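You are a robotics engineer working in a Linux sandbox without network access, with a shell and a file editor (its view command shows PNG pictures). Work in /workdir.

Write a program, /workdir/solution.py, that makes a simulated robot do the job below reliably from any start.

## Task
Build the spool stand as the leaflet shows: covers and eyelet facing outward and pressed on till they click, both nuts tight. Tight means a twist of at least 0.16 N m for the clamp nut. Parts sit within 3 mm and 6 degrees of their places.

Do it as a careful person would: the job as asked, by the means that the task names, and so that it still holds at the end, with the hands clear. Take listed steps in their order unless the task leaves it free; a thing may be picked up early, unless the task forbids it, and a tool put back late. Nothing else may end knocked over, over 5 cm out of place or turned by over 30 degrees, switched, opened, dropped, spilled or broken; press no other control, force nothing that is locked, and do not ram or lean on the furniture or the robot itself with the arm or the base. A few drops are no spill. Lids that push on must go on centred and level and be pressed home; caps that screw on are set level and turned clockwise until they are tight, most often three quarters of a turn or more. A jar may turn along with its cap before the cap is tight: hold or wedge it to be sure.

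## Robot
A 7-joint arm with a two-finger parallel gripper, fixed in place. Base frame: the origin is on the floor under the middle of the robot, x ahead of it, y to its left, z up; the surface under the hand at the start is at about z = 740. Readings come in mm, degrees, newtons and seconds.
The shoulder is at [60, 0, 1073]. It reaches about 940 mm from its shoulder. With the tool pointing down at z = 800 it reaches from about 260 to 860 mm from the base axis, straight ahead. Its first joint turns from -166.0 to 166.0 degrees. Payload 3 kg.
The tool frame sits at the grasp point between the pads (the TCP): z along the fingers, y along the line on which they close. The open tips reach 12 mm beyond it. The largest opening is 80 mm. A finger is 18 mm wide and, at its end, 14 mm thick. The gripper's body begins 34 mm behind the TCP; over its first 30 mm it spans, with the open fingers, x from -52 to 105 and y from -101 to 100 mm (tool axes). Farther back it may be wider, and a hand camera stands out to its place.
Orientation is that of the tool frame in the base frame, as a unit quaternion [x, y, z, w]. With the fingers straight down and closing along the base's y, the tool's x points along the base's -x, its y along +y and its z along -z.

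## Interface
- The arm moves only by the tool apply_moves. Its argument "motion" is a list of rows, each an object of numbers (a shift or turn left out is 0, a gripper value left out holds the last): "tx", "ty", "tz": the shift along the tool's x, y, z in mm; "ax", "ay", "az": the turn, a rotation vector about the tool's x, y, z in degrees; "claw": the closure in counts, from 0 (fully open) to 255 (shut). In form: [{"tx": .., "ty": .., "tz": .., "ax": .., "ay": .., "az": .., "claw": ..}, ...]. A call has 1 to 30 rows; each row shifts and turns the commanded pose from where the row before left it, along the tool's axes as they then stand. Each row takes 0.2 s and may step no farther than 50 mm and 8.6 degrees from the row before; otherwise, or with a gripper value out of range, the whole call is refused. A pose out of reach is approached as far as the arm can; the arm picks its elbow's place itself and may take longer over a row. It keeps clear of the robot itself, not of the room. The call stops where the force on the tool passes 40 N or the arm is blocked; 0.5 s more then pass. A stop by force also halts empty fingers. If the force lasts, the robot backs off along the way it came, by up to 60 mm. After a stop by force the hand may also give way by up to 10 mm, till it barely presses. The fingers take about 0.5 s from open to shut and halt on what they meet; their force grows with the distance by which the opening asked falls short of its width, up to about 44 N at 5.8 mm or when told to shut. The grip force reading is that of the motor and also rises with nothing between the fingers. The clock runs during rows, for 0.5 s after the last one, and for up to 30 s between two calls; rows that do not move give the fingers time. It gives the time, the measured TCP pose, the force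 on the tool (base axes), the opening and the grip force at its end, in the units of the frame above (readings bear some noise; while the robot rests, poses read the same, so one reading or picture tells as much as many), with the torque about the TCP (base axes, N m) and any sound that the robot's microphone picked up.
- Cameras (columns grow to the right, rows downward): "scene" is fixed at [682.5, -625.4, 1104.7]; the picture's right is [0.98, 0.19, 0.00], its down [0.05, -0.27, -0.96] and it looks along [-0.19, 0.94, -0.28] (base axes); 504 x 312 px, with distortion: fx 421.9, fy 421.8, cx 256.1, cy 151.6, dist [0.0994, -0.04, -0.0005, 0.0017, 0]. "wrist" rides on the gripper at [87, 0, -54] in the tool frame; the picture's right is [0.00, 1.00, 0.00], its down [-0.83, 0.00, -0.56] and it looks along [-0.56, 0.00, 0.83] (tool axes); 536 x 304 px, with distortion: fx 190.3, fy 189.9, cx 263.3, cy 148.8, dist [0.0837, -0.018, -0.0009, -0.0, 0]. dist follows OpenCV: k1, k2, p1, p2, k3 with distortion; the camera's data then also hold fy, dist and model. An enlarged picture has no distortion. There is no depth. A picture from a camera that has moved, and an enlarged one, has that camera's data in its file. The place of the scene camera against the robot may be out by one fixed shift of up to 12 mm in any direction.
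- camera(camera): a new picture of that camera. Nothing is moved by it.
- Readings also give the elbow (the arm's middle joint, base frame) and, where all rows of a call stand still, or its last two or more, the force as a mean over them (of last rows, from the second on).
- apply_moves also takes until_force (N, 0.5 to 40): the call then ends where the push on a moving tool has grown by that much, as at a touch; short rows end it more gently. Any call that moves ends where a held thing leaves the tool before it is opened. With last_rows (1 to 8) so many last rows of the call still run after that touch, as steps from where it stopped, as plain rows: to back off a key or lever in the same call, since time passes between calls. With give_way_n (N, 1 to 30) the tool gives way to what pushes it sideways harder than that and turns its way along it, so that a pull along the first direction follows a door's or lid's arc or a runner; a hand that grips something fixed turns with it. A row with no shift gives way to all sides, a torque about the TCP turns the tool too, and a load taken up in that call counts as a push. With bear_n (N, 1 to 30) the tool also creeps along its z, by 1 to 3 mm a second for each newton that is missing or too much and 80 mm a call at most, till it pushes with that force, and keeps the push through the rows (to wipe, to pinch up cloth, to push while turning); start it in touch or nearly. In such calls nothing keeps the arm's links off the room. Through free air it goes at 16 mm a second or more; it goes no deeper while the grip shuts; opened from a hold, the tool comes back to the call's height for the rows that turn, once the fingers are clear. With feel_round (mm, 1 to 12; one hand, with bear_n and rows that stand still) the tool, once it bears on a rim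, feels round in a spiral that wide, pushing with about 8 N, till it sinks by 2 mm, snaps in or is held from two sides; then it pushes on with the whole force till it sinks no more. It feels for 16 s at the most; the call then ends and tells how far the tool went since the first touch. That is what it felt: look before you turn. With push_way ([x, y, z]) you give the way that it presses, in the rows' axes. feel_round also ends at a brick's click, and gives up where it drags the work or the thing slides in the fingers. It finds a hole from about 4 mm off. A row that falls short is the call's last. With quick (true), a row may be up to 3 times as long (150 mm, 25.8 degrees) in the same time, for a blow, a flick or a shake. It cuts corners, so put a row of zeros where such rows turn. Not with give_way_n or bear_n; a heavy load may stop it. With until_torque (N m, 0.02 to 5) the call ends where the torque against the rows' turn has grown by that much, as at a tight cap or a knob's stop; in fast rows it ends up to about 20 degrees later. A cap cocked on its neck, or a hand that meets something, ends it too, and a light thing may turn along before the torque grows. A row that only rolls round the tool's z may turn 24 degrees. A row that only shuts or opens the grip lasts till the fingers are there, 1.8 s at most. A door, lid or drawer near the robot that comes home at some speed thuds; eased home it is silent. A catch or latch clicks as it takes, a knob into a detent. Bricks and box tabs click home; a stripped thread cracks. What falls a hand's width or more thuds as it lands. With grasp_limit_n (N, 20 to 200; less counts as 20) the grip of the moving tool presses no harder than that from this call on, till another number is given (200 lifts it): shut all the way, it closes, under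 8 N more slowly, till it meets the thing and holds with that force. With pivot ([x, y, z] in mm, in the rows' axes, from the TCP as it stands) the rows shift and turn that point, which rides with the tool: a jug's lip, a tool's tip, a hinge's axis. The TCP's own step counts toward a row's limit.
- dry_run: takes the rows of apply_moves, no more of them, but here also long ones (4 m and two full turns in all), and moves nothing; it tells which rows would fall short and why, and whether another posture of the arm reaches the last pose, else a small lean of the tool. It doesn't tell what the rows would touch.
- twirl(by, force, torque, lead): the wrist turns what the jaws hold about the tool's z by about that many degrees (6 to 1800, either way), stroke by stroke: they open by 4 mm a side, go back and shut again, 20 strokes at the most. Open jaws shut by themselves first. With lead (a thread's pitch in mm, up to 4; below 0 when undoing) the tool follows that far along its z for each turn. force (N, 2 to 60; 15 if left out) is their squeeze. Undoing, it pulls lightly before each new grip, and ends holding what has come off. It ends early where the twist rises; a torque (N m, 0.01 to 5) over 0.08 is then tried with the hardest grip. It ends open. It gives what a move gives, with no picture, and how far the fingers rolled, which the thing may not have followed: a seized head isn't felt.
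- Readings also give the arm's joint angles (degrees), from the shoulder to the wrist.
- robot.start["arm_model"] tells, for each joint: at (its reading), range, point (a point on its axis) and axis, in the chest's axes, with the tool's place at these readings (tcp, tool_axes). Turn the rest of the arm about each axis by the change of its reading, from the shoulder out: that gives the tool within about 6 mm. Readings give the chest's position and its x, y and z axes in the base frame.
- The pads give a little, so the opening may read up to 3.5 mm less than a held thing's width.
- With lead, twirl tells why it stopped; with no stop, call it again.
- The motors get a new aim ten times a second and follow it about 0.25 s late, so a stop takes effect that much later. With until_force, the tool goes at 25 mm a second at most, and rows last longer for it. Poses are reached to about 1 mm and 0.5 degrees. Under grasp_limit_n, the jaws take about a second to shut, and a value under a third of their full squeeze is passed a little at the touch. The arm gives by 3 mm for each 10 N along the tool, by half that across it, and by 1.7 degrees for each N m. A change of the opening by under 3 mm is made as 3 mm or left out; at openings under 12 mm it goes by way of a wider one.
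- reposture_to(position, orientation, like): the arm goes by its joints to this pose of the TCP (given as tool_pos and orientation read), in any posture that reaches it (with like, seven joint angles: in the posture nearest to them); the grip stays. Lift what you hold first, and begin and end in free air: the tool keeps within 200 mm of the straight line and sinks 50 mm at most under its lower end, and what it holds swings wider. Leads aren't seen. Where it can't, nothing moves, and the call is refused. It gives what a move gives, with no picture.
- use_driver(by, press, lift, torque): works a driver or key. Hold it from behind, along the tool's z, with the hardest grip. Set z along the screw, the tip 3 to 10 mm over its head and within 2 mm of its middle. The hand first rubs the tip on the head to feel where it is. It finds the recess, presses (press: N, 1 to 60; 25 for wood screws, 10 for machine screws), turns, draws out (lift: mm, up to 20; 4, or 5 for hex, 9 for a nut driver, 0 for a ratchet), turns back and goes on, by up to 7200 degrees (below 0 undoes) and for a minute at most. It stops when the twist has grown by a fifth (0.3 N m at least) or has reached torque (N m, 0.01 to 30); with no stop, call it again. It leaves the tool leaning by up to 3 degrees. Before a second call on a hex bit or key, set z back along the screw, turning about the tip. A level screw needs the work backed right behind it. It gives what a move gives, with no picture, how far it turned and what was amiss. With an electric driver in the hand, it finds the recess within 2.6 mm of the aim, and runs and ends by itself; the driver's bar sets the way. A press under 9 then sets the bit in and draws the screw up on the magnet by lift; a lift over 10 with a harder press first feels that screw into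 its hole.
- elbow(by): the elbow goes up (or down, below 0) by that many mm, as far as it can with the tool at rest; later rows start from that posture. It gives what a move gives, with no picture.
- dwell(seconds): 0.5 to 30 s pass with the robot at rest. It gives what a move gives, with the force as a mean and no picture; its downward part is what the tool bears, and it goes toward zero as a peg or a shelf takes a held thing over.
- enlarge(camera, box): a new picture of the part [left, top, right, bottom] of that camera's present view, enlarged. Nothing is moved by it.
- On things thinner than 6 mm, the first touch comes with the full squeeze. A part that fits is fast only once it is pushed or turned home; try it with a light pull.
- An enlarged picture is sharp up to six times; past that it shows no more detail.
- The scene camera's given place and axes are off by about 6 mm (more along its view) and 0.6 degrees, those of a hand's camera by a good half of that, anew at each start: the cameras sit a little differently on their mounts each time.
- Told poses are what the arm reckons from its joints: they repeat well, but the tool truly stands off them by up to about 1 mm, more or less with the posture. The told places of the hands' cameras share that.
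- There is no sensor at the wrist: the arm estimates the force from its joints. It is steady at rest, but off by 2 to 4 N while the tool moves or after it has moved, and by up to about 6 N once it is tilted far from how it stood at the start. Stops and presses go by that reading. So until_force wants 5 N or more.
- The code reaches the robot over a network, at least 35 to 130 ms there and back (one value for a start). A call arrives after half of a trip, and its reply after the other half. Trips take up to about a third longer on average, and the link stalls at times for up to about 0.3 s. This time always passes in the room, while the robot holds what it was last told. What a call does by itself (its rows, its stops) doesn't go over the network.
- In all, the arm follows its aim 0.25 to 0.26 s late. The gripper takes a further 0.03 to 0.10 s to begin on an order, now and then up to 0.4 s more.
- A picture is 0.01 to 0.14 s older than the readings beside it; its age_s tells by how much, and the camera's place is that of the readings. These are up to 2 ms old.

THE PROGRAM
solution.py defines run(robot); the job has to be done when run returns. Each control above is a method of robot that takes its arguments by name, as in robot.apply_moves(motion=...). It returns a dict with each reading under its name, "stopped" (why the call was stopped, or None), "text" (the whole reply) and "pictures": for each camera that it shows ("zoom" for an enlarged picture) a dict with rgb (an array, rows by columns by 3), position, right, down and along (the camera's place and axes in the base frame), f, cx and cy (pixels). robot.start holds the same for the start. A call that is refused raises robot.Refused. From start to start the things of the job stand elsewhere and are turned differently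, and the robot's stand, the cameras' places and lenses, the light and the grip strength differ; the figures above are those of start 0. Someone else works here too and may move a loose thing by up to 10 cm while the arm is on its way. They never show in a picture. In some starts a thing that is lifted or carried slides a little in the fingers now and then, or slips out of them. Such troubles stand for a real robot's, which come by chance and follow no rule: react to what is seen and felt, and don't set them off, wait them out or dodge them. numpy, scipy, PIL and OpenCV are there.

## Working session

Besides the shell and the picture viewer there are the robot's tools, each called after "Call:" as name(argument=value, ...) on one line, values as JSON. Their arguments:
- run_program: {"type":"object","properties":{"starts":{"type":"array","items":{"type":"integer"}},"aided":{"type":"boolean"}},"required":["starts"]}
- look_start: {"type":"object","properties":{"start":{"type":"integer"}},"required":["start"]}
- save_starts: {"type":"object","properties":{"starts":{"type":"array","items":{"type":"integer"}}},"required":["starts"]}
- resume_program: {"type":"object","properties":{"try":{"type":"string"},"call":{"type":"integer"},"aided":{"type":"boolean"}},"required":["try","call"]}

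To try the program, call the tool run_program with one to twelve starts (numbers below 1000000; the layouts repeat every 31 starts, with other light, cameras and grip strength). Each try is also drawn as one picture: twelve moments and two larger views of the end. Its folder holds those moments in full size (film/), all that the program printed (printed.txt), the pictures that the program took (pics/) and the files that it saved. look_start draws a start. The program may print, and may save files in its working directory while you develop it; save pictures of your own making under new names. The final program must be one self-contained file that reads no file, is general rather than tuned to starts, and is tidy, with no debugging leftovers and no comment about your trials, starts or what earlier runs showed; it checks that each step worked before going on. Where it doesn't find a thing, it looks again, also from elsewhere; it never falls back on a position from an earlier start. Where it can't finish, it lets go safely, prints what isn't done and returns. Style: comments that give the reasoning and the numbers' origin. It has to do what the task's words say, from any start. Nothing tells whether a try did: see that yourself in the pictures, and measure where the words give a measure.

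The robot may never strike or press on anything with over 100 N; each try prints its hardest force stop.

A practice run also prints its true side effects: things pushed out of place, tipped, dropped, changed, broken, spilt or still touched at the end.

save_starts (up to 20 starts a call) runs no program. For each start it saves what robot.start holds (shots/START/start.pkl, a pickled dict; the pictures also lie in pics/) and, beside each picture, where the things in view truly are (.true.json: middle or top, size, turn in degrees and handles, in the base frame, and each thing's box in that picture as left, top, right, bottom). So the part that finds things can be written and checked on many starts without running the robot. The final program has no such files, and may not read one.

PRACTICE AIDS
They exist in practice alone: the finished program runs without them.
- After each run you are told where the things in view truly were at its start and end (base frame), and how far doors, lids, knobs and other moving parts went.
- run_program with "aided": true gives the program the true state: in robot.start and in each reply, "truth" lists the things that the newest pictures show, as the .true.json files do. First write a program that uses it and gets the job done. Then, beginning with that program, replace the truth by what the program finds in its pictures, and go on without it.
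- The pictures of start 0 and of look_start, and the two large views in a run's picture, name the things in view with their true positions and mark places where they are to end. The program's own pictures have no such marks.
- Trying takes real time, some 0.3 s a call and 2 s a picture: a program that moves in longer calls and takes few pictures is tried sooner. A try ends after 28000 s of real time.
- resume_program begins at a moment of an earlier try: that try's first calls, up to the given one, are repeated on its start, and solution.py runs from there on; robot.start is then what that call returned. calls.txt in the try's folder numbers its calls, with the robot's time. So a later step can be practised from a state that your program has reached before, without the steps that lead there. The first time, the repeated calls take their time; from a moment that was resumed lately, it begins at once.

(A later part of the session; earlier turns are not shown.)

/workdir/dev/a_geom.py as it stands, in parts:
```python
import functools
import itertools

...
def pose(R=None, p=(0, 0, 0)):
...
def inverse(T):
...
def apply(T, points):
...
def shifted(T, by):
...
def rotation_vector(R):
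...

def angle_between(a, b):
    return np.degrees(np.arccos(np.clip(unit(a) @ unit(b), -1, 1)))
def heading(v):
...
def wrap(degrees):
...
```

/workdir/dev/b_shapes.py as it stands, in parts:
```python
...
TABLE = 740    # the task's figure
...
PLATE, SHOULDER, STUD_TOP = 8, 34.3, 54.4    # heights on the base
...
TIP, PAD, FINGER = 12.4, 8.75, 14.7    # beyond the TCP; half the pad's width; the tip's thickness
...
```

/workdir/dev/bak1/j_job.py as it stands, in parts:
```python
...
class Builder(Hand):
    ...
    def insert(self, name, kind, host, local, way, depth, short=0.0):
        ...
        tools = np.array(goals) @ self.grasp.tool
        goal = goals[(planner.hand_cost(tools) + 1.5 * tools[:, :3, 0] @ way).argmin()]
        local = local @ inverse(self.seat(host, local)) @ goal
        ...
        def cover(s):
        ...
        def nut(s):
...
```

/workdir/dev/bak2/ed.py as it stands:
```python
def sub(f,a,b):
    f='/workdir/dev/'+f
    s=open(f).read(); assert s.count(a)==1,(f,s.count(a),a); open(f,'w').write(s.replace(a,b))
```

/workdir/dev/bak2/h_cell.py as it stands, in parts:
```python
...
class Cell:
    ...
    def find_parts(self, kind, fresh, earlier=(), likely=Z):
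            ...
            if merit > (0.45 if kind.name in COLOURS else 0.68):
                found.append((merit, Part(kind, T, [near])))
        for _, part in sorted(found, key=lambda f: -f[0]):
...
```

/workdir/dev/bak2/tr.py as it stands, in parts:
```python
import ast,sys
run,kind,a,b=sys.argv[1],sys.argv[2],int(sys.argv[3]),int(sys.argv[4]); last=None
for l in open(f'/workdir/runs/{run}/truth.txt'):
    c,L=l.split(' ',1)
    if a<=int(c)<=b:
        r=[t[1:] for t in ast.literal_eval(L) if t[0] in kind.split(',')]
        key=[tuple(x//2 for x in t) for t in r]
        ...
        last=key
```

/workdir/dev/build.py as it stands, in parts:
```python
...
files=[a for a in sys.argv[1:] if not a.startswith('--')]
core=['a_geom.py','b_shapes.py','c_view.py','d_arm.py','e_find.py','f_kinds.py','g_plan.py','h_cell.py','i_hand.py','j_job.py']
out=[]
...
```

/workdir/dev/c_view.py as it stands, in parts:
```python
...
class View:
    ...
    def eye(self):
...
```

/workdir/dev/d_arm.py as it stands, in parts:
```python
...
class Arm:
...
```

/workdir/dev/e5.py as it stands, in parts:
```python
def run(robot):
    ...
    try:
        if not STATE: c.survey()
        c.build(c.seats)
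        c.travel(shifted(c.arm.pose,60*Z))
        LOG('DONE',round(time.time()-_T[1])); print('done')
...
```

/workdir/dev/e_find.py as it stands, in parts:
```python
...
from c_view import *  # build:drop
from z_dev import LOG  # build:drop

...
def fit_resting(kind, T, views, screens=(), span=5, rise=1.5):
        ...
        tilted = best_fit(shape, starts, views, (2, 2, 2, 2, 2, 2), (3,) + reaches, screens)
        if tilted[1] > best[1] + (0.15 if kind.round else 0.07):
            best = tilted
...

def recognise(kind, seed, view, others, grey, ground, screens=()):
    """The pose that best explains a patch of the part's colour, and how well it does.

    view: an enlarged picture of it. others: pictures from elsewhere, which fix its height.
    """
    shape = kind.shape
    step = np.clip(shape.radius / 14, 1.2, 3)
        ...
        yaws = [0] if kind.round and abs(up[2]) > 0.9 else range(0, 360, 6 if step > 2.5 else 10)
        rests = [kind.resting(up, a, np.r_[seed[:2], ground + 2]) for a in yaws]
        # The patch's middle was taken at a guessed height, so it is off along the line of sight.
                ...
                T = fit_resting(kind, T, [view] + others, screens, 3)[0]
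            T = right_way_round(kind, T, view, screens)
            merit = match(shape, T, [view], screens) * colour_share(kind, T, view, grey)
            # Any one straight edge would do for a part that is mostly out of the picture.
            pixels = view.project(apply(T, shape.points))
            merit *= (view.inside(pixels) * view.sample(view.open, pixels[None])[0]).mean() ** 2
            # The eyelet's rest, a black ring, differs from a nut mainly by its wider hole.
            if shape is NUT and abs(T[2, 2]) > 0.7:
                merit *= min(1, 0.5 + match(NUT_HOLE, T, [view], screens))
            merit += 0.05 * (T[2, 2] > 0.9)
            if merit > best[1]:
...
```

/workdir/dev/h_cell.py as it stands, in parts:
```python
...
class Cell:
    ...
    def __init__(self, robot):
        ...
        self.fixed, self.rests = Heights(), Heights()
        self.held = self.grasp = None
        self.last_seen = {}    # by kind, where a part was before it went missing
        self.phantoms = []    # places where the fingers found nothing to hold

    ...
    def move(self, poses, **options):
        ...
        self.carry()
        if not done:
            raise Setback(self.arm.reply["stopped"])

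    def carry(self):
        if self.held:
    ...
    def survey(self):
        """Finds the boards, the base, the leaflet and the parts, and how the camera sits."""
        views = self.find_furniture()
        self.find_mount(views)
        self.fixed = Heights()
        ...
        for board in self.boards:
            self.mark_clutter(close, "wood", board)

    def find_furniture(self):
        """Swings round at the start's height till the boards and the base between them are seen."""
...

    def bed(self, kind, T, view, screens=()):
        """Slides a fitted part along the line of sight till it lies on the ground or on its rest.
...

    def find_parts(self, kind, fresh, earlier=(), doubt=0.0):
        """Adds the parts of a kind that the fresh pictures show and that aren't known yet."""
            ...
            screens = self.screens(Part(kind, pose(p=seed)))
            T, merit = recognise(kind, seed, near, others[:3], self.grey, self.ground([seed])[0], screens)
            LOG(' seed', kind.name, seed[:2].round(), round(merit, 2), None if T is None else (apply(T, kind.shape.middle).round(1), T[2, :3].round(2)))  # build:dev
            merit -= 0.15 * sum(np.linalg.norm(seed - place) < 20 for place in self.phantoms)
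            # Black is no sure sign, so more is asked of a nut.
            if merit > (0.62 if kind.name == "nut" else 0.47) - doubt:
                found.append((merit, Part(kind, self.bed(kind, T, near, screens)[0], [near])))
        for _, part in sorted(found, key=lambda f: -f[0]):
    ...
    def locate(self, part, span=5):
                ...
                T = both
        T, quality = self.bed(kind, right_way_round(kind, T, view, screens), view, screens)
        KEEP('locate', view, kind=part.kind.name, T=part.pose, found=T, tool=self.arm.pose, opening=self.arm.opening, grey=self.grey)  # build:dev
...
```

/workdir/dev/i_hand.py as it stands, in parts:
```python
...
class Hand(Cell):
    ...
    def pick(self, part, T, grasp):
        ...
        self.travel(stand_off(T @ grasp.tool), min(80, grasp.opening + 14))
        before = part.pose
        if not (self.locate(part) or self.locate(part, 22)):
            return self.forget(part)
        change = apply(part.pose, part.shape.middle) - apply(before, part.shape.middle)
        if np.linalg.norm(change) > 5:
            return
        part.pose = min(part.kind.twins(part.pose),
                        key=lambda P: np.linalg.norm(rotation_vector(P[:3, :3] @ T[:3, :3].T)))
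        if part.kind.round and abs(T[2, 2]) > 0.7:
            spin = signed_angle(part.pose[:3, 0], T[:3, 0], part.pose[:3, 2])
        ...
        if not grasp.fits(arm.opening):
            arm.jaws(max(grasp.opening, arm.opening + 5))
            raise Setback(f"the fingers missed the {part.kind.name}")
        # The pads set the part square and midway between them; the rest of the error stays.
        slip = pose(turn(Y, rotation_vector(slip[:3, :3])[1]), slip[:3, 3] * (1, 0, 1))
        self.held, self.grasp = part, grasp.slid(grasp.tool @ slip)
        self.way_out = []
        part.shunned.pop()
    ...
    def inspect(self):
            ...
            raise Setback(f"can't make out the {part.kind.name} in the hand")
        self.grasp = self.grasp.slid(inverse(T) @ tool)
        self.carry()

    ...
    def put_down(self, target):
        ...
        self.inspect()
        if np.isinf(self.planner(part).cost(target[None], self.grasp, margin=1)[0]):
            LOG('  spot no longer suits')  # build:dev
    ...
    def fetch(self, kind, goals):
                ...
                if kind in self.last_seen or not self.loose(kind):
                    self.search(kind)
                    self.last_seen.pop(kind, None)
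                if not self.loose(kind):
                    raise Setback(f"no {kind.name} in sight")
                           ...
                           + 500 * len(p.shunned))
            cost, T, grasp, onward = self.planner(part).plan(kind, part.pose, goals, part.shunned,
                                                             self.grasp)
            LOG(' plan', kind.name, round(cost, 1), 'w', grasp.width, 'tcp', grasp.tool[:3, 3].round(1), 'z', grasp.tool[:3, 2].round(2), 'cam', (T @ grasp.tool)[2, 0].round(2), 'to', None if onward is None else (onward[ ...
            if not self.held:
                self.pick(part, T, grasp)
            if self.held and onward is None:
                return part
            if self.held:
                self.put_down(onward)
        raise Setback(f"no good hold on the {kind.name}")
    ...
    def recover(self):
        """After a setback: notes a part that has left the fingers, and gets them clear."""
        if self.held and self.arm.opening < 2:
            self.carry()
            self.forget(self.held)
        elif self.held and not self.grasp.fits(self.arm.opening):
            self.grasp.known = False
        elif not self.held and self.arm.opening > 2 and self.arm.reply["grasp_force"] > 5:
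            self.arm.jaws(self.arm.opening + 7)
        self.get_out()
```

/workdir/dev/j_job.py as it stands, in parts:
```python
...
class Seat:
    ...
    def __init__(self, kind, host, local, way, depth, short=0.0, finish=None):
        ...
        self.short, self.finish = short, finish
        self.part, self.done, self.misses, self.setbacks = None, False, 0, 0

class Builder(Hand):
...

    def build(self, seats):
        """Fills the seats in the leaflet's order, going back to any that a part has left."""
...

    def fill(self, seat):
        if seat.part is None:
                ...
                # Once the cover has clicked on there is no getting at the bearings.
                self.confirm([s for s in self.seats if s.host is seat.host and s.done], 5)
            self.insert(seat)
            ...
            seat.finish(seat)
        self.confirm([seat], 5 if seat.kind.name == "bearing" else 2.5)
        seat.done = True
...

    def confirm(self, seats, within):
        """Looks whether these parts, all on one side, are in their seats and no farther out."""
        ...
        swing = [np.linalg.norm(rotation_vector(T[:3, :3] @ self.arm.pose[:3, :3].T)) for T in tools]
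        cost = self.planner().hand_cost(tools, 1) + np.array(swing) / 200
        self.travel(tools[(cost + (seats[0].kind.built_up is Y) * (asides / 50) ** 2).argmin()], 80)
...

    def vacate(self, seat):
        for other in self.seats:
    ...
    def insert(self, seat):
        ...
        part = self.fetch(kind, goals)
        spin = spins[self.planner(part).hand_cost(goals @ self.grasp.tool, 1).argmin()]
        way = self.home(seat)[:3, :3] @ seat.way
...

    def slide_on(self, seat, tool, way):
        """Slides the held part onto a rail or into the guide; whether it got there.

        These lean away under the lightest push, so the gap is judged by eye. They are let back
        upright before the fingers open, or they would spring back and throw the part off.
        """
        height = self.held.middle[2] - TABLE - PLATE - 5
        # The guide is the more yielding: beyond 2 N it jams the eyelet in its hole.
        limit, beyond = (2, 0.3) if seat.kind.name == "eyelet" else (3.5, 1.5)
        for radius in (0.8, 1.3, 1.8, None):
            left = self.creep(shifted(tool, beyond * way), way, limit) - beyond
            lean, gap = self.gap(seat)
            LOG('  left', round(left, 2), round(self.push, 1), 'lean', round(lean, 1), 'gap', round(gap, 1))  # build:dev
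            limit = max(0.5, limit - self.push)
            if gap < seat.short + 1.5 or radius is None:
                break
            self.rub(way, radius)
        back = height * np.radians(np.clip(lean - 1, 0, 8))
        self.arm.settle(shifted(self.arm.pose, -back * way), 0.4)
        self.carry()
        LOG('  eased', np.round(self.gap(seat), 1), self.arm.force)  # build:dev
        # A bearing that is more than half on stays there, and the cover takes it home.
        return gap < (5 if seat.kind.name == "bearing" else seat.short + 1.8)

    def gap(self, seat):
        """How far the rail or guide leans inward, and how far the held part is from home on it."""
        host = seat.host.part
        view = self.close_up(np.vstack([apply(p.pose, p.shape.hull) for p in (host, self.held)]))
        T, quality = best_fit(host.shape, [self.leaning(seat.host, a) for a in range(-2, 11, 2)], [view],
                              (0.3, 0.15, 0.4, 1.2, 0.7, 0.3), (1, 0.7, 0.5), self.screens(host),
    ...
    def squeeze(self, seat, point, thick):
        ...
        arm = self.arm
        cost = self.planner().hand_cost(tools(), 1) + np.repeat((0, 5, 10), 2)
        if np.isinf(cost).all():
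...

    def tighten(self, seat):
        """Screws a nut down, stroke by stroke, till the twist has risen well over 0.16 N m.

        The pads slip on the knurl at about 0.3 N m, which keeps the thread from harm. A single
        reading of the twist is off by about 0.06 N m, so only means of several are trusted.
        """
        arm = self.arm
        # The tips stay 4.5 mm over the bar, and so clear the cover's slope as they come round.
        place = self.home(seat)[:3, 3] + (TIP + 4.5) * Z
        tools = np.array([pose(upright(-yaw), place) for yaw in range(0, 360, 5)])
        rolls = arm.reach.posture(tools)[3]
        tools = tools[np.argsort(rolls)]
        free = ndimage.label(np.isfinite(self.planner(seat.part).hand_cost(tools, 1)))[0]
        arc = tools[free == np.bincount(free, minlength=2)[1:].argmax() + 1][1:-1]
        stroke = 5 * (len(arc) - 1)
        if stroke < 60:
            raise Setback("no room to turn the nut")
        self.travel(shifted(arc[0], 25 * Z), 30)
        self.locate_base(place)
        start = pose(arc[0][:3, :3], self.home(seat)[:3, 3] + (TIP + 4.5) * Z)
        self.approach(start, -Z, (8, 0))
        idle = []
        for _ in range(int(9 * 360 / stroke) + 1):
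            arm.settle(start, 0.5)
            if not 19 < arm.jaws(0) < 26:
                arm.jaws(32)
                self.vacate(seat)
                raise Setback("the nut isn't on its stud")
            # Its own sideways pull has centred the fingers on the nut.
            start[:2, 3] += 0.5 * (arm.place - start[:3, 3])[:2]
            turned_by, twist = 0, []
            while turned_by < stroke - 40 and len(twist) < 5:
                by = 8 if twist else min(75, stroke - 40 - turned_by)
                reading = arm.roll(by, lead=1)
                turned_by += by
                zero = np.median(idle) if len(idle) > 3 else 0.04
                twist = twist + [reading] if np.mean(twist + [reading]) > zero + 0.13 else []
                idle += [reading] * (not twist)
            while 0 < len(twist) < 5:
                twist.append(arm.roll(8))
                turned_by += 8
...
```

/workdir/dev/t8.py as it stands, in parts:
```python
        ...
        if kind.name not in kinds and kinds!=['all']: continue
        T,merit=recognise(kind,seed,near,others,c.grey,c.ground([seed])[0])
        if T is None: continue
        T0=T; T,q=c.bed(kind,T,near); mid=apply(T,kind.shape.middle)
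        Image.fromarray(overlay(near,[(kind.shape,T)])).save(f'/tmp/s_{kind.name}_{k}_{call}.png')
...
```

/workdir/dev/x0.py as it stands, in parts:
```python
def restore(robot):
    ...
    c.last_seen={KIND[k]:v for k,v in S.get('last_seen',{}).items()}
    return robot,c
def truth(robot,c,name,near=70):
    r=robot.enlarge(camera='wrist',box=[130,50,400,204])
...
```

```bash
cd /workdir/dev; sed -i 's/^from z_dev import LOG  # build:drop/from z_dev import LOG, TRACE  # build:drop/' e_find.py; cat > t9.py <<'E'
import re,collections,numpy as np
D=collections.defaultdict(list)
for l in open('/tmp/o'):
    w=l.split()
    if len(w)<6 or w[3] not in('TRUE','false'): print(l); continue
    v=[float(x) for x in re.findall(r'\[([^\]]*)\]',l)[0].split()]
    D[w[2],w[3]].append((float(w[5]),v,l))
for k in sorted(D):
    L=sorted(D[k]); print(k,len(L),[x[0] for x in L][:6] if k[1]=='TRUE' else [x[0] for x in L][-6:])
    if k[1]=='TRUE':
        for m,v,l in L:
            if max(abs(v[0]-.6),abs(v[1]-.4))>1.8 or abs(v[2])>1.2 or m<0.5: print('    ',l.strip())
E
(python3 t8.py all 1 3 5 7 9 11 > /tmp/o1 2>&1 & python3 t8.py all 2 4 6 8 10 12 > /tmp/o2 2>&1; wait); cat /tmp/o1 /tmp/o2 | tr -s ' ' > /tmp/o; python3 t9.py
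```

```text
('bar', 'TRUE') 12 [0.4, 0.56, 0.63, 0.63, 0.71, 0.72]
     3 43 bar TRUE 0.93 0.40 e0.73 0.72 c1.00 dz0.5 [ 0.7 -0.6 0. ] [-0. -0. 1.]
('bearing', 'TRUE') 48 [0.59, 0.6, 0.62, 0.63, 0.64, 0.64]
('cover', 'TRUE') 26 [0.54, 0.64, 0.65, 0.67, 0.7, 0.71]
     11 26 cover TRUE 0.84 0.85 e0.80 0.76 c1.00 dz0.9 [1. 0.2 1.4] [0. 0.1 1. ]
('cover', 'false') 34 [0.32, 0.34, 0.35, 0.38, 0.4, 0.41]
('eyelet', 'TRUE') 12 [0.85, 0.87, 0.88, 0.89, 0.92, 0.93]
('guide', 'TRUE') 12 [0.27, 0.29, 0.48, 0.84, 0.86, 0.86]
     12 29 guide TRUE 0.86 0.27 e0.80 0.76 c1.00 dz2.8 [ 0.7 -0.1 0. ] [-0. 0. 1.]
     5 28 guide TRUE 0.99 0.29 e0.94 0.91 c1.00 dz1.7 [0.4 1.3 0. ] [0. 0. 1.]
     3 30 guide TRUE 1.00 0.48 e0.95 0.94 c1.00 dz1.5 [0. 0.6 0.1] [ 0. -0. 1.]
('nut', 'TRUE') 25 [0.66, 0.76, 0.8, 0.81, 0.82, 0.83]
('nut', 'false') 11 [0.44, 0.44, 0.48, 0.5, 0.51, 0.54]
('rail', 'TRUE') 23 [0.53, 0.62, 0.69, 0.69, 0.73, 0.74]
     1 23 rail TRUE 0.57 0.53 e0.53 0.38 c1.00 dz8.7 [-4.8 -6.3 -1.8] [ 0.1 -0. -1. ]
('rail', 'false') 4 [0.2, 0.24, 0.37, 0.65]
```

```bash
cd /workdir/dev; grep -E 'rail false|1 23 rail|rail TRUE 0.[0-9]* 0.6' /tmp/o; python3 tr.py 030_start1 rail 23 23; cd ..; python3 mont.py 2 1.3 /tmp/s_rail_1_23.png $(grep -E 'rail false' /tmp/o | sort -k6n | tail -2 | awk '{print "/tmp/s_rail_"$1"_"$2".png"}') /tmp/s_guide_12_29.png
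```

```text
1 23 rail TRUE 0.57 0.53 e0.53 0.38 c1.00 dz8.7 [-4.8 -6.3 -1.8] [ 0.1 -0. -1. ]
1 39 rail TRUE 0.62 0.62 e0.57 0.69 c1.00 dz-1.3 [ 0.7 0.5 -0.5] [0. 0. 1.]
7 37 rail false 0.88 0.65 e0.82 0.84 c1.00 dz-0.4 [810. 282. 754.] [-0.1 -0. 1. ]
11 23 rail TRUE 0.81 0.80 e0.75 0.75 c1.00 dz-0.5 [ 0.7 0.6 -0.5] [-0. 0. 1.]
4 38 rail TRUE 0.50 0.69 e0.64 0.76 c1.00 dz0.1 [ 0.9 0.9 -0.2] [ 0.1 -0. 1. ]
8 37 rail false 0.23 0.20 e0.21 0.27 c1.00 dz-1.5 [713. 172. 772.] [-0. 1. -0.]
10 38 rail false 0.30 0.37 e0.40 0.37 c1.00 dz8.1 [777. 145. 759.] [ 0. -0.1 -1. ]
12 23 rail TRUE 0.70 0.69 e0.64 0.67 c1.00 dz-0.2 [ 0.8 0.9 -0.5] [-0. 0. 1.]
12 37 rail false 0.25 0.24 e0.21 0.23 c0.89 dz0.2 [797. 196. 756.] [ 0. -0. 1.]
23 [428 590 756 61 7] [801 153 757 -12 0]
```

View /workdir/pics/a.png

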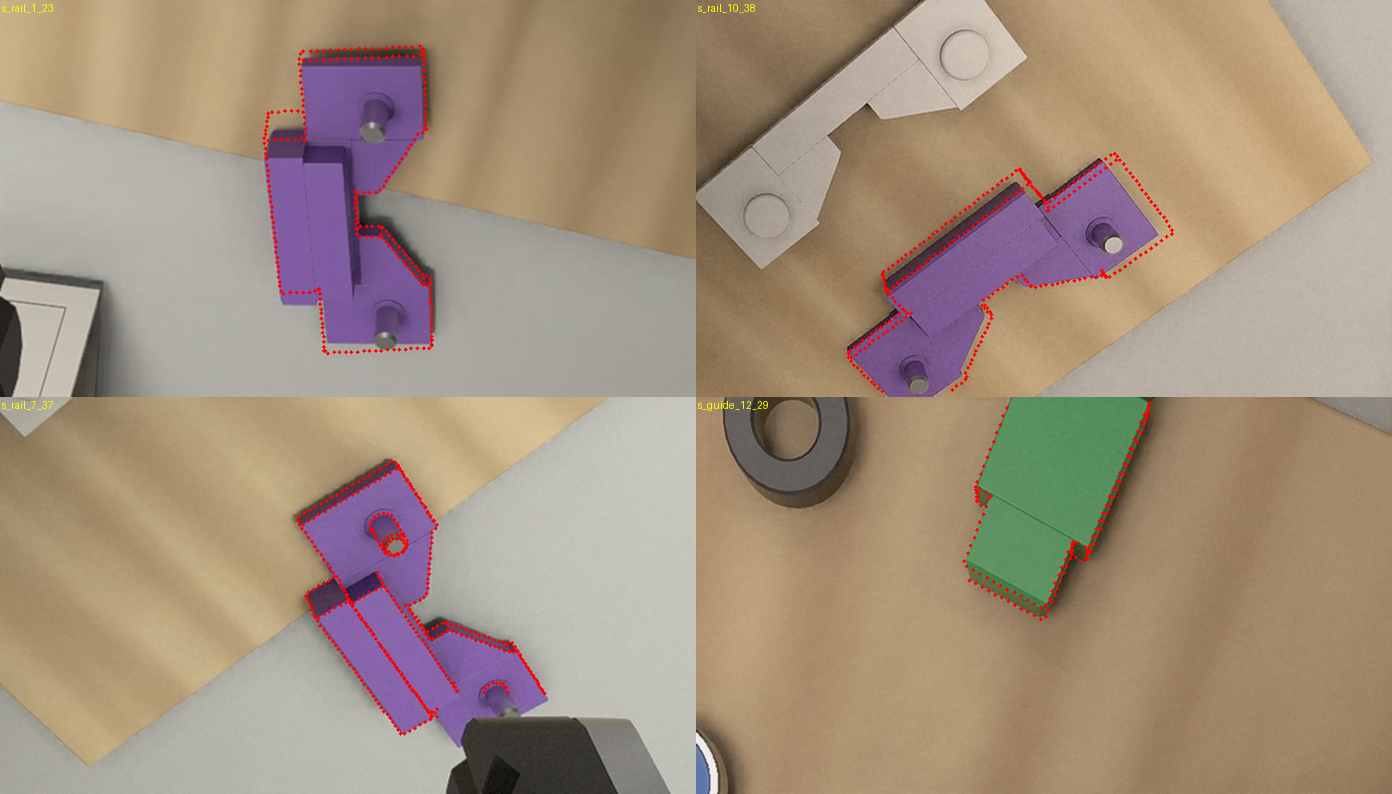

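```bash
cd /workdir/dev; cat > t10.py <<'E'
from t7 import *
from PIL import Image
from scipy.optimize import linprog
for k,cl in ((1,23),(1,39),(4,38),(10,38),(12,23)):
  for c,call,kind,seed,near,others,tr,old in cases(f'030_start{k}'):
    if call!=cl: continue
    shape=kind.shape; step=3; ground=c.ground([seed])[0]; view=near
    rests=[kind.resting(Z,a,np.r_[seed[:2],ground+2]) for a in range(0,360,6)]
    starts=scan(shape,rests,grid(4+0.3*shape.radius,step),[view],step)
    T=starts[0]; print(k,cl,tr,len(others),'scan',apply(T,shape.middle),heading(T[:,0]))
    for name,oth in (('with others',others),('alone',[])):
        T1,q=fit(shape,T,[view]+oth,(3,3,3,0.02,0.02,4),(4,3,2,1.5)); T2,q2=fit_resting(kind,T1,[view]+oth,(),3)
        T3,q3=fit(shape,T,[view]+oth,(4,4,4,6,6,4),(5,4,3,3,2,2,1.5,1,0.7,0.5))
        print('  ',name,apply(T1,shape.middle),round(match(shape,T1,[view]),2),'|',apply(T2,shape.middle),T2[2,:3],round(match(shape,T2,[view]),2),'| free',apply(T3,shape.middle),T3[2,:3],round(match(shape,T3,[view]),2))
    Image.fromarray(overlay(near,[(shape,T3)])).save(f'/tmp/r{k}_{cl}.png')
E
python3 t10.py
```

```text
1 23 ('rail', 428, 590, 756, 61, 7) 3 scan [428.  591.  750.5] 59.99999999999999
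   with others [428.18 590.85 751.35] 0.33 | [428.05 590.71 754.54] [-0.12  0.05  0.99] 0.48 | free [427.83 590.31 754.6 ] [-0.1   0.05  0.99] 0.48
   alone [427.46 589.86 753.26] 0.39 | [427.11 589.47 755.54] [-0.08  0.03  1.  ] 0.55 | free [427.49 589.99 754.96] [-0.06  0.04  1.  ] 0.57
1 39 ('rail', 801, 153, 757, -12, 0) 2 scan [800.  153.  758.5] -12.000000000000032
   with others [800.99 153.08 757.81] 0.58 | [801.01 153.05 757.75] [-0.  0.  1.] 0.57 | free [801.02 153.   757.7 ] [-0.    0.02  1.  ] 0.66
   alone [801.31 153.28 757.29] 0.66 | [801.69 153.42 756.52] [0.   0.03 1.  ] 0.76 | free [801.66 153.4  756.59] [0.   0.03 1.  ] 0.76
4 38 ('rail', 897, 301, 756, -101, 7) 3 scan [900.  304.  750.5] -102.00000000000003
   with others [899.01 302.09 752.58] 0.25 | [897.82 301.69 755.68] [ 0.09 -0.04  0.99] 0.65 | free [897.67 301.16 755.69] [ 0.08 -0.04  1.  ] 0.46
   alone [901.91 305.44 747.24] 0.31 | [899.59 303.69 753.  ] [ 0.09 -0.05  1.  ] 0.68 | free [898.47 302.48 754.8 ] [ 0.09 -0.05  1.  ] 0.73
10 38 None 3 scan [773.  151.  758.5] -41.99999999999999
   with others [774.43 151.71 758.72] 0.21 | [776.09 149.6  760.09] [0. 0. 1.] 0.26 | free [775.14 151.61 758.63] [-0.02  0.04  1.  ] 0.27
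   alone [773.45 151.01 762.22] 0.25 | [776.54 150.63 758.95] [-0. -0.  1.] 0.31 | free [774.96 152.83 757.45] [0.06 0.04 1.  ] 0.34
12 23 ('rail', 463, 638, 749, -54, 0) 2 scan [462.  637.  750.5] -54.00000000000001
   with others [463.48 638.53 748.78] 0.63 | [463.58 638.62 748.69] [-0.  0.  1.] 0.64 | free [463.45 638.43 748.72] [-0.01  0.02  1.  ] 0.68
   alone [463.08 637.98 749.75] 0.67 | [463.23 638.15 749.6 ] [-0.  0.  1.] 0.67 | free [463.23 638.18 749.32] [-0.    0.03  1.  ] 0.66
```

```bash
cd /workdir/dev; python3 - <<'E'
from ed import sub
s=open('h_cell.py').read()
a=s.index('    def bed(self'); b=s.index('    def find_parts')
s=s[:a]+s[b:]
open('h_cell.py','w').write(s)
sub('h_cell.py','self.grey, self.ground([seed])[0], screens)','self.grey, self.ground, screens)')
sub('h_cell.py','Part(kind, self.bed(kind, T, near, screens)[0], [near])','Part(kind, T, [near])')
sub('h_cell.py','self.bed(kind, right_way_round(kind, T, view, screens), view, screens)','bed(kind, right_way_round(kind, T, view, screens), view, self.ground, screens)')
sub('e_find.py','''def recognise(''','''def bed(kind, T, view, ground, screens=()):
    """Slides a fitted part along the line of sight till it lies on the ground or on its rest.

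    A picture gives the distance to about 2 mm only. Where that spoils the fit, the part lies
    on something else and is left as it was. Returns the pose and its match.
    """
    points = apply(T, kind.shape.points)
    gap = (points[:, 2] - ground(points)).min()
    floor = kind.rest * (abs(T[2, 2]) > 0.95 and gap > 0.35 * kind.rest)
    ray = view.eye - apply(T, kind.shape.middle)
    lean = 0.05 if np.allclose(levelled(kind, T, 5), kind.twins(T)[0], atol=0.005) else 1
    bedded, quality = fit(kind.shape, shifted(T, ray / ray[2] * (floor - gap)), [view],
                          (1, 1, 0.05, lean, lean, 1), (1, 0.7, 0.5), screens)
    free = match(kind.shape, T, [view], screens) - 0.12
    return (bedded, quality) if quality > free or gap < -2 else (T, free)


def recognise(''')
sub('e_find.py','''    view: an enlarged picture of it. others: pictures from elsewhere, which fix its height.
''','''    view: an enlarged picture of it. others: pictures from elsewhere, which fix its height.
    ground: gives the height of what lies under points.
''')
sub('e_find.py','''np.r_[seed[:2], ground + 2]) for a in yaws]''','''np.r_[seed[:2], ground([seed]) + 2]) for a in yaws]''')
sub('e_find.py','''            T = right_way_round(kind, T, view, screens)
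            merit = match(shape, T, [view], screens) * colour_share(kind, T, view, grey)
            # Any one straight edge would do for a part that is mostly out of the picture.
            pixels = view.project(apply(T, shape.points))
            merit *= (view.inside(pixels) * view.sample(view.open, pixels[None])[0]).mean() ** 2
''','''            T, merit = bed(kind, right_way_round(kind, T, view, screens), view, ground, screens)
            merit *= colour_share(kind, T, view, grey)
            # Any straight edge would do for a white part that is mostly out of the picture.
            pixels = view.project(apply(T, shape.points))
            in_sight = (view.inside(pixels) * view.sample(view.open, pixels[None])[0]).mean()
            merit *= in_sight ** (0.7 if kind.name in COLOURS else 2)
''')
sub('e_find.py','merit += 0.05 * (T[2, 2] > 0.9)','merit += 0.07 * (T[2, 2] > 0.9)')
sub('t8.py','c.ground([seed])[0])','c.ground)')
sub('t8.py','T0=T; T,q=c.bed(kind,T,near);','T0=T; q=0;')
E
(python3 t8.py all 1 3 5 7 9 11 > /tmp/o1 2>&1 & python3 t8.py all 2 4 6 8 10 12 > /tmp/o2 2>&1; wait); cat /tmp/o1 /tmp/o2 | tr -s ' ' > /tmp/o; python3 t9.py; grep 'rail' /tmp/o | cut -d' ' -f1,2,4,6,11-
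```

```text
('bar', 'TRUE') 12 [0.63, 0.72, 0.72, 0.76, 0.82, 0.86]
('bearing', 'TRUE') 48 [0.58, 0.59, 0.59, 0.6, 0.61, 0.65]
('cover', 'TRUE') 26 [0.64, 0.64, 0.65, 0.7, 0.72, 0.73]
     7 26 cover TRUE 0.79 0.73 e0.66 0.00 c1.00 dz0.0 [1. 0.3 1.8] [-0. 0.1 1. ]
     9 26 cover TRUE 0.81 0.78 e0.71 0.00 c1.00 dz0.0 [0.4 0. 1.3] [-0. 0.1 1. ]
     11 26 cover TRUE 0.84 0.79 e0.72 0.00 c1.00 dz0.0 [1. 0.2 1.4] [0. 0.1 1. ]
('cover', 'false') 34 [0.37, 0.38, 0.38, 0.41, 0.41, 0.45]
('eyelet', 'TRUE') 12 [0.86, 0.89, 0.92, 0.94, 0.96, 1.0]
('guide', 'TRUE') 12 [0.56, 0.63, 0.79, 0.86, 0.9, 0.9]
('nut', 'TRUE') 25 [0.83, 0.86, 0.88, 0.88, 0.89, 0.89]
('nut', 'false') 11 [0.5, 0.51, 0.52, 0.53, 0.56, 0.56]
('rail', 'TRUE') 23 [0.71, 0.74, 0.75, 0.76, 0.77, 0.77]
('rail', 'false') 4 [0.27, 0.27, 0.36, 0.82]
1 23 TRUE 0.85 [-0.1 0.8 -0.4] [-0.1 0.1 1. ]
1 39 TRUE 0.76 [ 0.7 0.5 -0.5] [0. 0. 1.]
3 23 TRUE 0.86 [ 0.9 1. -0.5] [0. 0. 1.]
3 37 TRUE 0.86 [ 0.3 0.1 -0.5] [-0.1 0.1 1. ]
5 23 TRUE 0.77 [ 1.1 1.7 -0.4] [ 0.1 -0.1 1. ]
5 36 TRUE 0.75 [ 2.1 1.4 -0.5] [-0. 0. 1.]
7 23 TRUE 0.82 [ 2. 0.8 -0.5] [-0. -0. 1.]
7 37 false 0.82 [810. 282. 754.] [-0.1 -0. 1. ]
9 23 TRUE 0.77 [ 0.4 0.8 -0.5] [-0. 0. 1.]
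9 38 TRUE 0.71 [ 1.4 1.2 -0.5] [-0. -0. 1.]
11 23 TRUE 0.82 [ 0.7 0.6 -0.5] [-0. 0. 1.]
11 39 TRUE 0.83 [ 1.4 1. -0.5] [ 0. -0. 1.]
2 23 TRUE 0.87 [-0.4 1.5 -0.5] [0. 0. 1.]
2 38 TRUE 0.84 [ 0.1 1.9 -0.5] [-0. -0. 1.]
4 23 TRUE 0.84 [ 0.8 0.7 -0.5] [0. 0. 1.]
4 38 TRUE 0.83 [ 0.9 0.9 -0.2] [ 0.1 -0. 1. ]
6 23 TRUE 0.82 [ 1.3 1. -0.5] [-0. 0. 1.]
6 38 TRUE 0.87 [ 1.5 0.7 -0.5] [0. 0. 1.]
8 23 TRUE 0.92 [ 0.4 0.4 -0.1] [-0.1 0.1 1. ]
8 36 TRUE 0.85 [ 0.3 -0.2 -0.5] [0. 0. 1.]
8 37 false 0.27 [713. 172. 772.] [-0. 1. -0.]
10 23 TRUE 0.82 [-0.5 1.8 -0.5] [-0. 0. 1.]
10 37 TRUE 0.86 [ 1. 1.3 -0.5] [0. 0. 1.]
10 38 false 0.36 [777. 145. 759.] [ 0. -0.1 -1. ]
12 23 TRUE 0.74 [ 0.8 0.9 -0.5] [-0. 0. 1.]
12 36 TRUE 0.86 [ 1.1 0.3 -0.5] [0. 0. 1.]
12 37 false 0.27 [797. 196. 756.] [ 0. -0. 1.]
```

```bash
cd /workdir/dev; python3 - <<'E'
from ed import sub
sub('e_find.py','(0.15 if kind.round else 0.07)','(0.15 if kind.round or kind.rest else 0.07)')
sub('h_cell.py','''            # Black is no sure sign, so more is asked of a nut.
            if merit > (0.62 if kind.name == "nut" else 0.47) - doubt:
''','''            # Black and white are no sure signs, so more is asked of nuts and covers.
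            if merit > {"nut": 0.7, "cover": 0.55}.get(kind.name, 0.47) - doubt:
''')
# ---- hand
sub('i_hand.py','''        change = apply(part.pose, part.shape.middle) - apply(before, part.shape.middle)
        if np.linalg.norm(change) > 5:
            return
        part.pose = min(part.kind.twins(part.pose),
                        key=lambda P: np.linalg.norm(rotation_vector(P[:3, :3] @ T[:3, :3].T)))
''','''        part.pose = min(part.kind.twins(part.pose), key=lambda P: swing(P, T))
        if np.linalg.norm(part.middle - apply(T, part.shape.middle)) > 5 or swing(part.pose, T) > 12:
            return
''')
sub('i_hand.py','''        before = part.pose
''','')
sub('a_geom.py','''def angle_between(''','''def swing(A, B):
    """The angle that turns one pose into the other."""
    return np.linalg.norm(rotation_vector(A[:3, :3] @ B[:3, :3].T))


def angle_between(''')
sub('i_hand.py','''            arm.jaws(max(grasp.opening, arm.opening + 5))
''','''            arm.jaws(max(grasp.opening, arm.opening + 5))
            # After two misses the part is looked for anew, and a likeness here counts for less.
            if len(part.shunned) > 1:
                self.phantoms.append(part.middle)
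                self.forget(part)
''')
sub('i_hand.py','''        self.grasp = self.grasp.slid(inverse(T) @ tool)
''','''        self.grasp = self.grasp.slid(inverse(right_way_round(part.kind, T, view)) @ tool)
''')
sub('i_hand.py','''        if np.isinf(self.planner(part).cost(target[None], self.grasp, margin=1)[0]):''','''        if np.isinf(self.planner(part).cost(target[None], self.grasp, slack=1.5)[0]):''')
sub('i_hand.py','''                    self.search(kind)
                    self.last_seen.pop(kind, None)
''','''                    self.search(kind)
''')
sub('i_hand.py','''            cost, T, grasp, onward = self.planner(part).plan(kind, part.pose, goals, part.shunned,
                                                             self.grasp)
''','''            try:
                cost, T, grasp, onward = self.planner(part).plan(kind, part.pose, goals, part.shunned,
                                                                 self.grasp)
            except Setback:
                # The part may lie otherwise than it seemed to.
                if not self.held:
                    self.forget(part)
                raise
''')
sub('i_hand.py','''        """After a setback: notes a part that has left the fingers, and gets them clear."""
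''','''        """After a setback: notes a part that has left the fingers, and gets them clear.

        If the hand was stopped by something, that may have been moved, so it looks there.
        """
        bumped, place = self.bumped, self.arm.place
''')
sub('i_hand.py','''            self.arm.jaws(self.arm.opening + 7)
        self.get_out()''','''            self.arm.jaws(self.arm.opening + 7)
        self.get_out()
        self.bumped = False
        if bumped and self.parts:
            self.glance(place)''')
sub('h_cell.py','''        if not done:
            raise Setback(self.arm.reply["stopped"])
''','''        if not done:
            self.bumped = "force" in self.arm.reply["stopped"]
            raise Setback(self.arm.reply["stopped"])
''')
sub('h_cell.py','''        self.held = self.grasp = None
        self.last_seen''','''        self.held = self.grasp = None
        self.bumped = False
        self.last_seen''')
s=open('j_job.py').read()
s=s.replace('hand_cost(tools, 1)','hand_cost(tools)').replace('hand_cost(goals @ self.grasp.tool, 1)','hand_cost(goals @ self.grasp.tool, 2)').replace('hand_cost(tools(), 1)','hand_cost(tools(), 1)')
a=s.index('    def build(self'); b=s.index('    def fill')
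s=s[:a]+'''    def build(self):
        """Fills the seats in the leaflet's order, going back to any that a part has left."""
        if not self.parts:
            self.persevere(self.survey, 3)
        self.persevere(self.fill_next, 0)

    def persevere(self, step, tries):
        pass

'''+s[b:]
a=s.index('    def build(self'); b=s.index('    def fill(self')
s=s[:a]+'''    def build(self):
        """Fills the seats in the leaflet's order, going back to any that a part has left."""
        setbacks = collections.Counter()
        while seat := next((s for s in self.seats if not s.done), None):
            step = seat if self.surveyed else "survey"
            try:
                if step is seat:
                    MARK(self, seat)  # build:dev
                    self.fill(seat)
                else:
                    self.survey()
            except (Setback, self.robot.Refused) as setback:
                LOG('SETBACK', setback)  # build:dev
                setbacks[step] += 1
                if setbacks[step] == (10 if step is seat else 3):
                    raise
                with contextlib.suppress(Setback, self.robot.Refused):
                    self.recover()

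'''+s[b:]
s=s.replace("self.part, self.done, self.misses, self.setbacks = None, False, 0, 0","self.part, self.done, self.misses = None, False, 0")
s=s.replace("""if s.host is seat.host and s.done], 5)""","""if s.host is seat.host and s.done])""")
s=s.replace("""        self.confirm([seat], 5 if seat.kind.name == "bearing" else 2.5)""","""        self.confirm([seat])""")
a=s.index('    def confirm(self'); b=s.index('    def vacate')
s=s[:a]+'''    def confirm(self, seats):
        """Looks whether these parts, all on one side, are in their seats; in doubt, from elsewhere."""
        if self.held:
            self.put_away()
        middle = np.mean([apply(self.home(s), s.kind.shape.middle) for s in seats], axis=0)
        # An end of the bar or a nut shows from any side, the others best from outside.
        faced = seats[0].kind.built_up is Y
        out = self.home(seats[0])[:3, 2] if faced else -middle
        asides = np.arange(-80, 81, 20) if faced else np.arange(-180, 180, 20)
        tools = np.array([pose(upright(heading(-out) + a), (*middle[:2], TABLE + 100)) for a in asides])
        cost = (self.planner().hand_cost(tools) + faced * (asides / 50) ** 2
                + [swing(T, self.arm.pose) / 200 for T in tools])
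        for _ in range(2):
            self.travel(tools[cost.argmin()], 80)
            cost += 20 * (abs(wrap(asides - asides[cost.argmin()])) < 40)
            self.locate_host(seats[0])
            # A bearing that is still on its pin gets pushed home by the cover.
            astray = {seat: off for seat in seats
                      if (off := self.sight(seat)) > (7 if seat.kind.name == "bearing" else 2.5)}
            if not (seats := list(astray)):
                return
        for seat, off in astray.items():
            seat.done = False
            if np.isinf(off) or not seat.finish:
                self.vacate(seat)
        raise Setback(f"the {seats[0].kind.name} isn't in its seat")

    def sight(self, seat):
        """How far a part is seen to be from its seat; infinite if it isn't seen at all."""
        part, shape = seat.part, seat.kind.shape
        home = seat.host.part.pose @ seat.local if seat.host else self.home(seat)
        way = home[:3, :3] @ seat.way
        view = self.close_up(apply(home, shape.hull), 10)
        fits = [fit(shape, shifted(home, -out * way), [view], (0.5, 0.5, 0.5, 1.5, 1, 1),
                    (1.5, 1, 0.7, 0.5), self.screens(part), home[:3, :3])
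                for out in np.arange(0, seat.depth, 2)]
        offs = [np.linalg.norm(apply(T, shape.middle) - apply(home, shape.middle)) for T, _ in fits]
        # The arm has felt it go in, so a place farther out has to fit clearly better.
        best = np.argmax([quality - 0.12 * (off > 2.5) for (_, quality), off in zip(fits, offs)])
        T, quality = fits[best]
        LOG('  confirm', seat.kind.name, round(quality, 2), (apply(inverse(home) @ T, shape.middle) - shape.middle).round(1), rotation_vector((inverse(home) @ T)[:3, :3]).round(1))  # build:dev
        SHOW('confirm', view, [(shape, T)], self.screens(part))  # build:dev
        KEEP('confirm', view, kind=part.kind.name, T=T, home=home, tool=self.arm.pose, opening=self.arm.opening)  # build:dev
        if quality < 0.4:
            return np.inf
        part.pose, part.seat = T, inverse(self.base) @ T
        return offs[best]

'''+s[b:]
a=s.index('    def slide_on(self'); b=s.index('    def gap(self')
s=s[:a]+'''    def slide_on(self, seat, tool, way):
        """Slides the held part onto a rail or into the guide; whether it got there.

        These lean away under the lightest push, so the gap is judged by eye. They are let back
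        upright before the fingers open, or they would spring back and throw the part off.
        """
        arm, height = self.arm, self.held.middle[2] - TABLE - PLATE - 5
        # The guide is the more yielding: beyond 2 N it jams the eyelet in its hole. It has some
        # 4 degrees of play, so going back any farther would only draw the eyelet out again.
        limit, beyond, play = (2, 0.3, 3.5) if seat.kind.name == "eyelet" else (3.5, 1.5, 1)
        across = np.cross(way, Z)
        for aside in (0 * Z, -Z, Z, across, -across):
            aim = shifted(tool, 0.9 * aside)
            if aside.any():
                arm.nudge((tool[:3, 3] - arm.place - (seat.depth + 2) * way) @ way * way, step=2)
                arm.settle(shifted(aim, -(seat.depth + 2) * way), 0.4)
            left = self.creep(shifted(aim, beyond * way), way, limit) - beyond
            lean, gap = self.gap(seat)
            LOG('  left', round(left, 2), round(self.push, 1), 'lean', round(lean, 1), 'gap', round(gap, 1))  # build:dev
            # A bearing that is more than half on stays there, and the cover takes it home.
            if gap < (4.5 if seat.kind.name == "bearing" else seat.short + 1.7):
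                arm.settle(shifted(arm.pose, -height * np.radians(np.clip(lean - play, 0, 8)) * way), 0.4)
                self.carry()
                LOG('  eased', np.round(self.gap(seat), 1), self.arm.force)  # build:dev
                return True
        return False

'''+s[b:]
s=s.replace("for a in range(-2, 11, 2)], [view],","for a in range(-2, 15, 2)], [view],")
a=s.index('    def tighten(self')
s=s[:a]+'''    def tighten(self, seat):
        """Screws a nut down till the twist has twice risen to 0.2 N m, a quarter over what is asked.

        The reading is rough, so a last stroke follows in which the pads slip on the knurl under
        the hardest grip. That takes 0.2 to 0.3 N m, too little to harm the thread.
        """
        arm = self.arm
        # The tips stay 5 mm over the bar, and so clear the cover's slope as they come round.
        place = self.home(seat)[:3, 3] + (TIP + 5) * Z
        tools = np.array([pose(upright(-yaw), place) for yaw in range(0, 360, 5)])
        tools = tools[np.argsort(arm.reach.posture(tools)[3])]
        free = ndimage.label(self.planner(seat.part).hand_cost(tools) < 14)[0]
        arc = tools[free == np.bincount(free, minlength=2)[1:].argmax() + 1][1:-1]
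        # A twirl may swing either way from where it begins, so that is the middle of the free arc.
        stroke = min(5 * (len(arc) // 2), 150)
        if stroke < 30:
            raise Setback("no room to turn the nut")
        self.travel(shifted(arc[len(arc) // 2], 25 * Z), 30)
        self.locate_base(place)
        start = pose(arc[len(arc) // 2][:3, :3], self.home(seat)[:3, 3] + (TIP + 5) * Z)
        self.approach(start, -Z, (8, 0))
        stops = 0
        # The nut needs five and a half turns; after nine, only slipping pads can be the reason.
        for _ in range(9 * 360 // stroke):
            arm.settle(start, 0.5)
            if not 19 < arm.jaws(0) < 26:
                arm.jaws(32)
                self.vacate(seat)
                raise Setback("the nut isn't on its stud")
            # Its own sideways pull has centred the fingers on the nut.
            start[:2, 3] += 0.5 * (arm.place - start[:3, 3])[:2]
            if stops == 2:
                break
            arm.read(self.robot.twirl(by=stroke, force=15, torque=0.2, lead=1))
            stops += "twist" in str(arm.reply["stopped"])
            LOG('  twirl', stroke, arm.reply.get('fingers rolled'), arm.reply.get('strokes'), stops, arm.opening, arm.force, arm.place, arm.joints)  # build:dev
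            arm.jaws(31)
            self.move(arm.sweep(arm.pose, start))
        arm.jaws(0)
        arm.send([{"az": 6.0}] * (min(stroke, 60) // 6) + [{"tz": 0}] * 2)
        LOG('  slip', arm.torque, arm.reply['grasp_force'])  # build:dev
        arm.jaws(31)
        self.get_out()
'''
open('j_job.py','w').write(s)
sub('a_geom.py','import functools\n','import collections\nimport contextlib\nimport functools\n')
sub('h_cell.py','''        self.bumped = False
''','''        self.surveyed = self.bumped = False
''')
sub('h_cell.py','''            self.mark_clutter(close, "wood", board)
''','''            self.mark_clutter(close, "wood", board)
        self.surveyed = True
''')
sub('h_cell.py','''        views = self.find_furniture()
''','''        self.mount, self.parts = np.eye(4), []
        views = self.find_furniture()
''')
sub('x0.py',"    return robot,c\n","    c.surveyed=True\n    return robot,c\n")
sub('e5.py',"""        if not STATE: c.survey()
        c.build(c.seats)
""","""        c.build()
""")
E
grep -n "hand_cost\|\.cost(" *.py | grep -v '^t\|^x\|^e[0-9]\|^old'; grep -n "def roll" -A9 d_arm.py; grep -n "\.roll(\|\.rub(\|likely" [a-j]_*.py
```

```text
g_plan.py:68:    def hand_cost(self, tools, slack=0.0):
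g_plan.py:90:        cost[ok] += self.hand_cost(tools[ok], slack)
g_plan.py:136:            picks = np.array([self.cost(twins, g, as_found=True) + 2 * shunned.count(g) for g in grasps])
g_plan.py:139:        togo = np.array([self.hand_cost(goals @ g.tool).min() + 1.0 * (g.tool[2, 0] < -0.5)
g_plan.py:157:                        tables[k, j] = self.cost(poses, grasps[j])
g_plan.py:183:            cost = self.cost(poses, held) + np.concatenate([value for _, value in spots])
i_hand.py:153:        if np.isinf(self.planner(part).cost(target[None], self.grasp, slack=1.5)[0]):
j_job.py:111:        cost = (self.planner().hand_cost(tools) + faced * (asides / 50) ** 2
j_job.py:164:        spin = spins[self.planner(part).hand_cost(goals @ self.grasp.tool, 2).argmin()]
j_job.py:246:        cost = self.planner().hand_cost(tools(), 1) + np.repeat((0, 5, 10), 2)
j_job.py:277:        free = ndimage.label(self.planner(seat.part).hand_cost(tools) < 14)[0]
135:    def roll(self, by, lead=0.0):
136-        """Turns about the tool's z, following a thread's pitch. Returns the twist against it."""
137-        n = int(np.ceil(abs(by) / 20))
138-        rows = [{"az": float(by / n)} for _ in range(n)]
139-        rows[0]["tz"] = float(lead * by / 360)
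140-        if not self.send(rows + [{"tz": 0}] * 2):
141-            raise Setback(self.reply["stopped"])
142-        return -self.torque @ self.pose[:3, 2]
143-
144-    @staticmethod
i_hand.py:46:                self.rub(way, radii.pop(0), max(0, push - 3.5) * 0.25)
```

```bash
cd /workdir/dev; python3 - <<'E'
from ed import sub
s=open('d_arm.py').read()
a=s.index('    def roll(self'); b=s.index('    @staticmethod\n    def counts')
open('d_arm.py','w').write(s[:a]+s[b:])
sub('j_job.py','till the twist has twice risen to 0.2 N m','till the twist has thrice risen to 0.2 N m')
sub('j_job.py','if stops == 2:','if stops == 3:')
sub('j_job.py','''    def fill(self, seat):''','''    def withdraw(self):
        """Sets down whatever is still held, and lifts the hand clear."""
        def set_down():
            if self.held:
                self.put_away()

        def last_resort():
            if self.held:
                self.arm.nudge((TABLE - self.arm.place[2]) * Z, step=5, until_force=6)
                self.let_go()

        def lift():
            self.arm.nudge(max(0, TABLE + 160 - self.arm.place[2]) * Z, step=20)

        self.bumped = False
        for step in (self.recover, set_down, self.get_out, last_resort, lift):
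            with contextlib.suppress(Setback, self.robot.Refused):
                step()

    def fill(self, seat):''')
open('k_run.py','w').write('''from j_job import *  # build:drop


def run(robot):
    builder = Builder(robot)
    try:
        builder.build()
    except Exception as trouble:
        print(f"Giving up: {trouble}")
    builder.withdraw()
    left = [seat.kind.name for seat in builder.seats if not seat.done]
    print("Not built in: " + ", ".join(left) if left else "The spool stand is built.")
''')
sub('e5.py','c.travel(shifted(c.arm.pose,60*Z))','c.withdraw()')
E
cat e5.py; python3 mk.py 13; python3 -m pyflakes /workdir/solution.py 2>&1 | head; python3 mk.py 1
```

```text
def run(robot):
    import traceback
    robot,c=restore(robot)
    try:
        c.build()
        c.withdraw()
        LOG('DONE',round(time.time()-_T[1])); print('done')
    except Enough: pass
    except Exception as e:
        LOG(traceback.format_exc()[-700:]); print('failed',repr(e),[s.done for s in c.seats].index(False))
python3.13: No module named pyflakes
```

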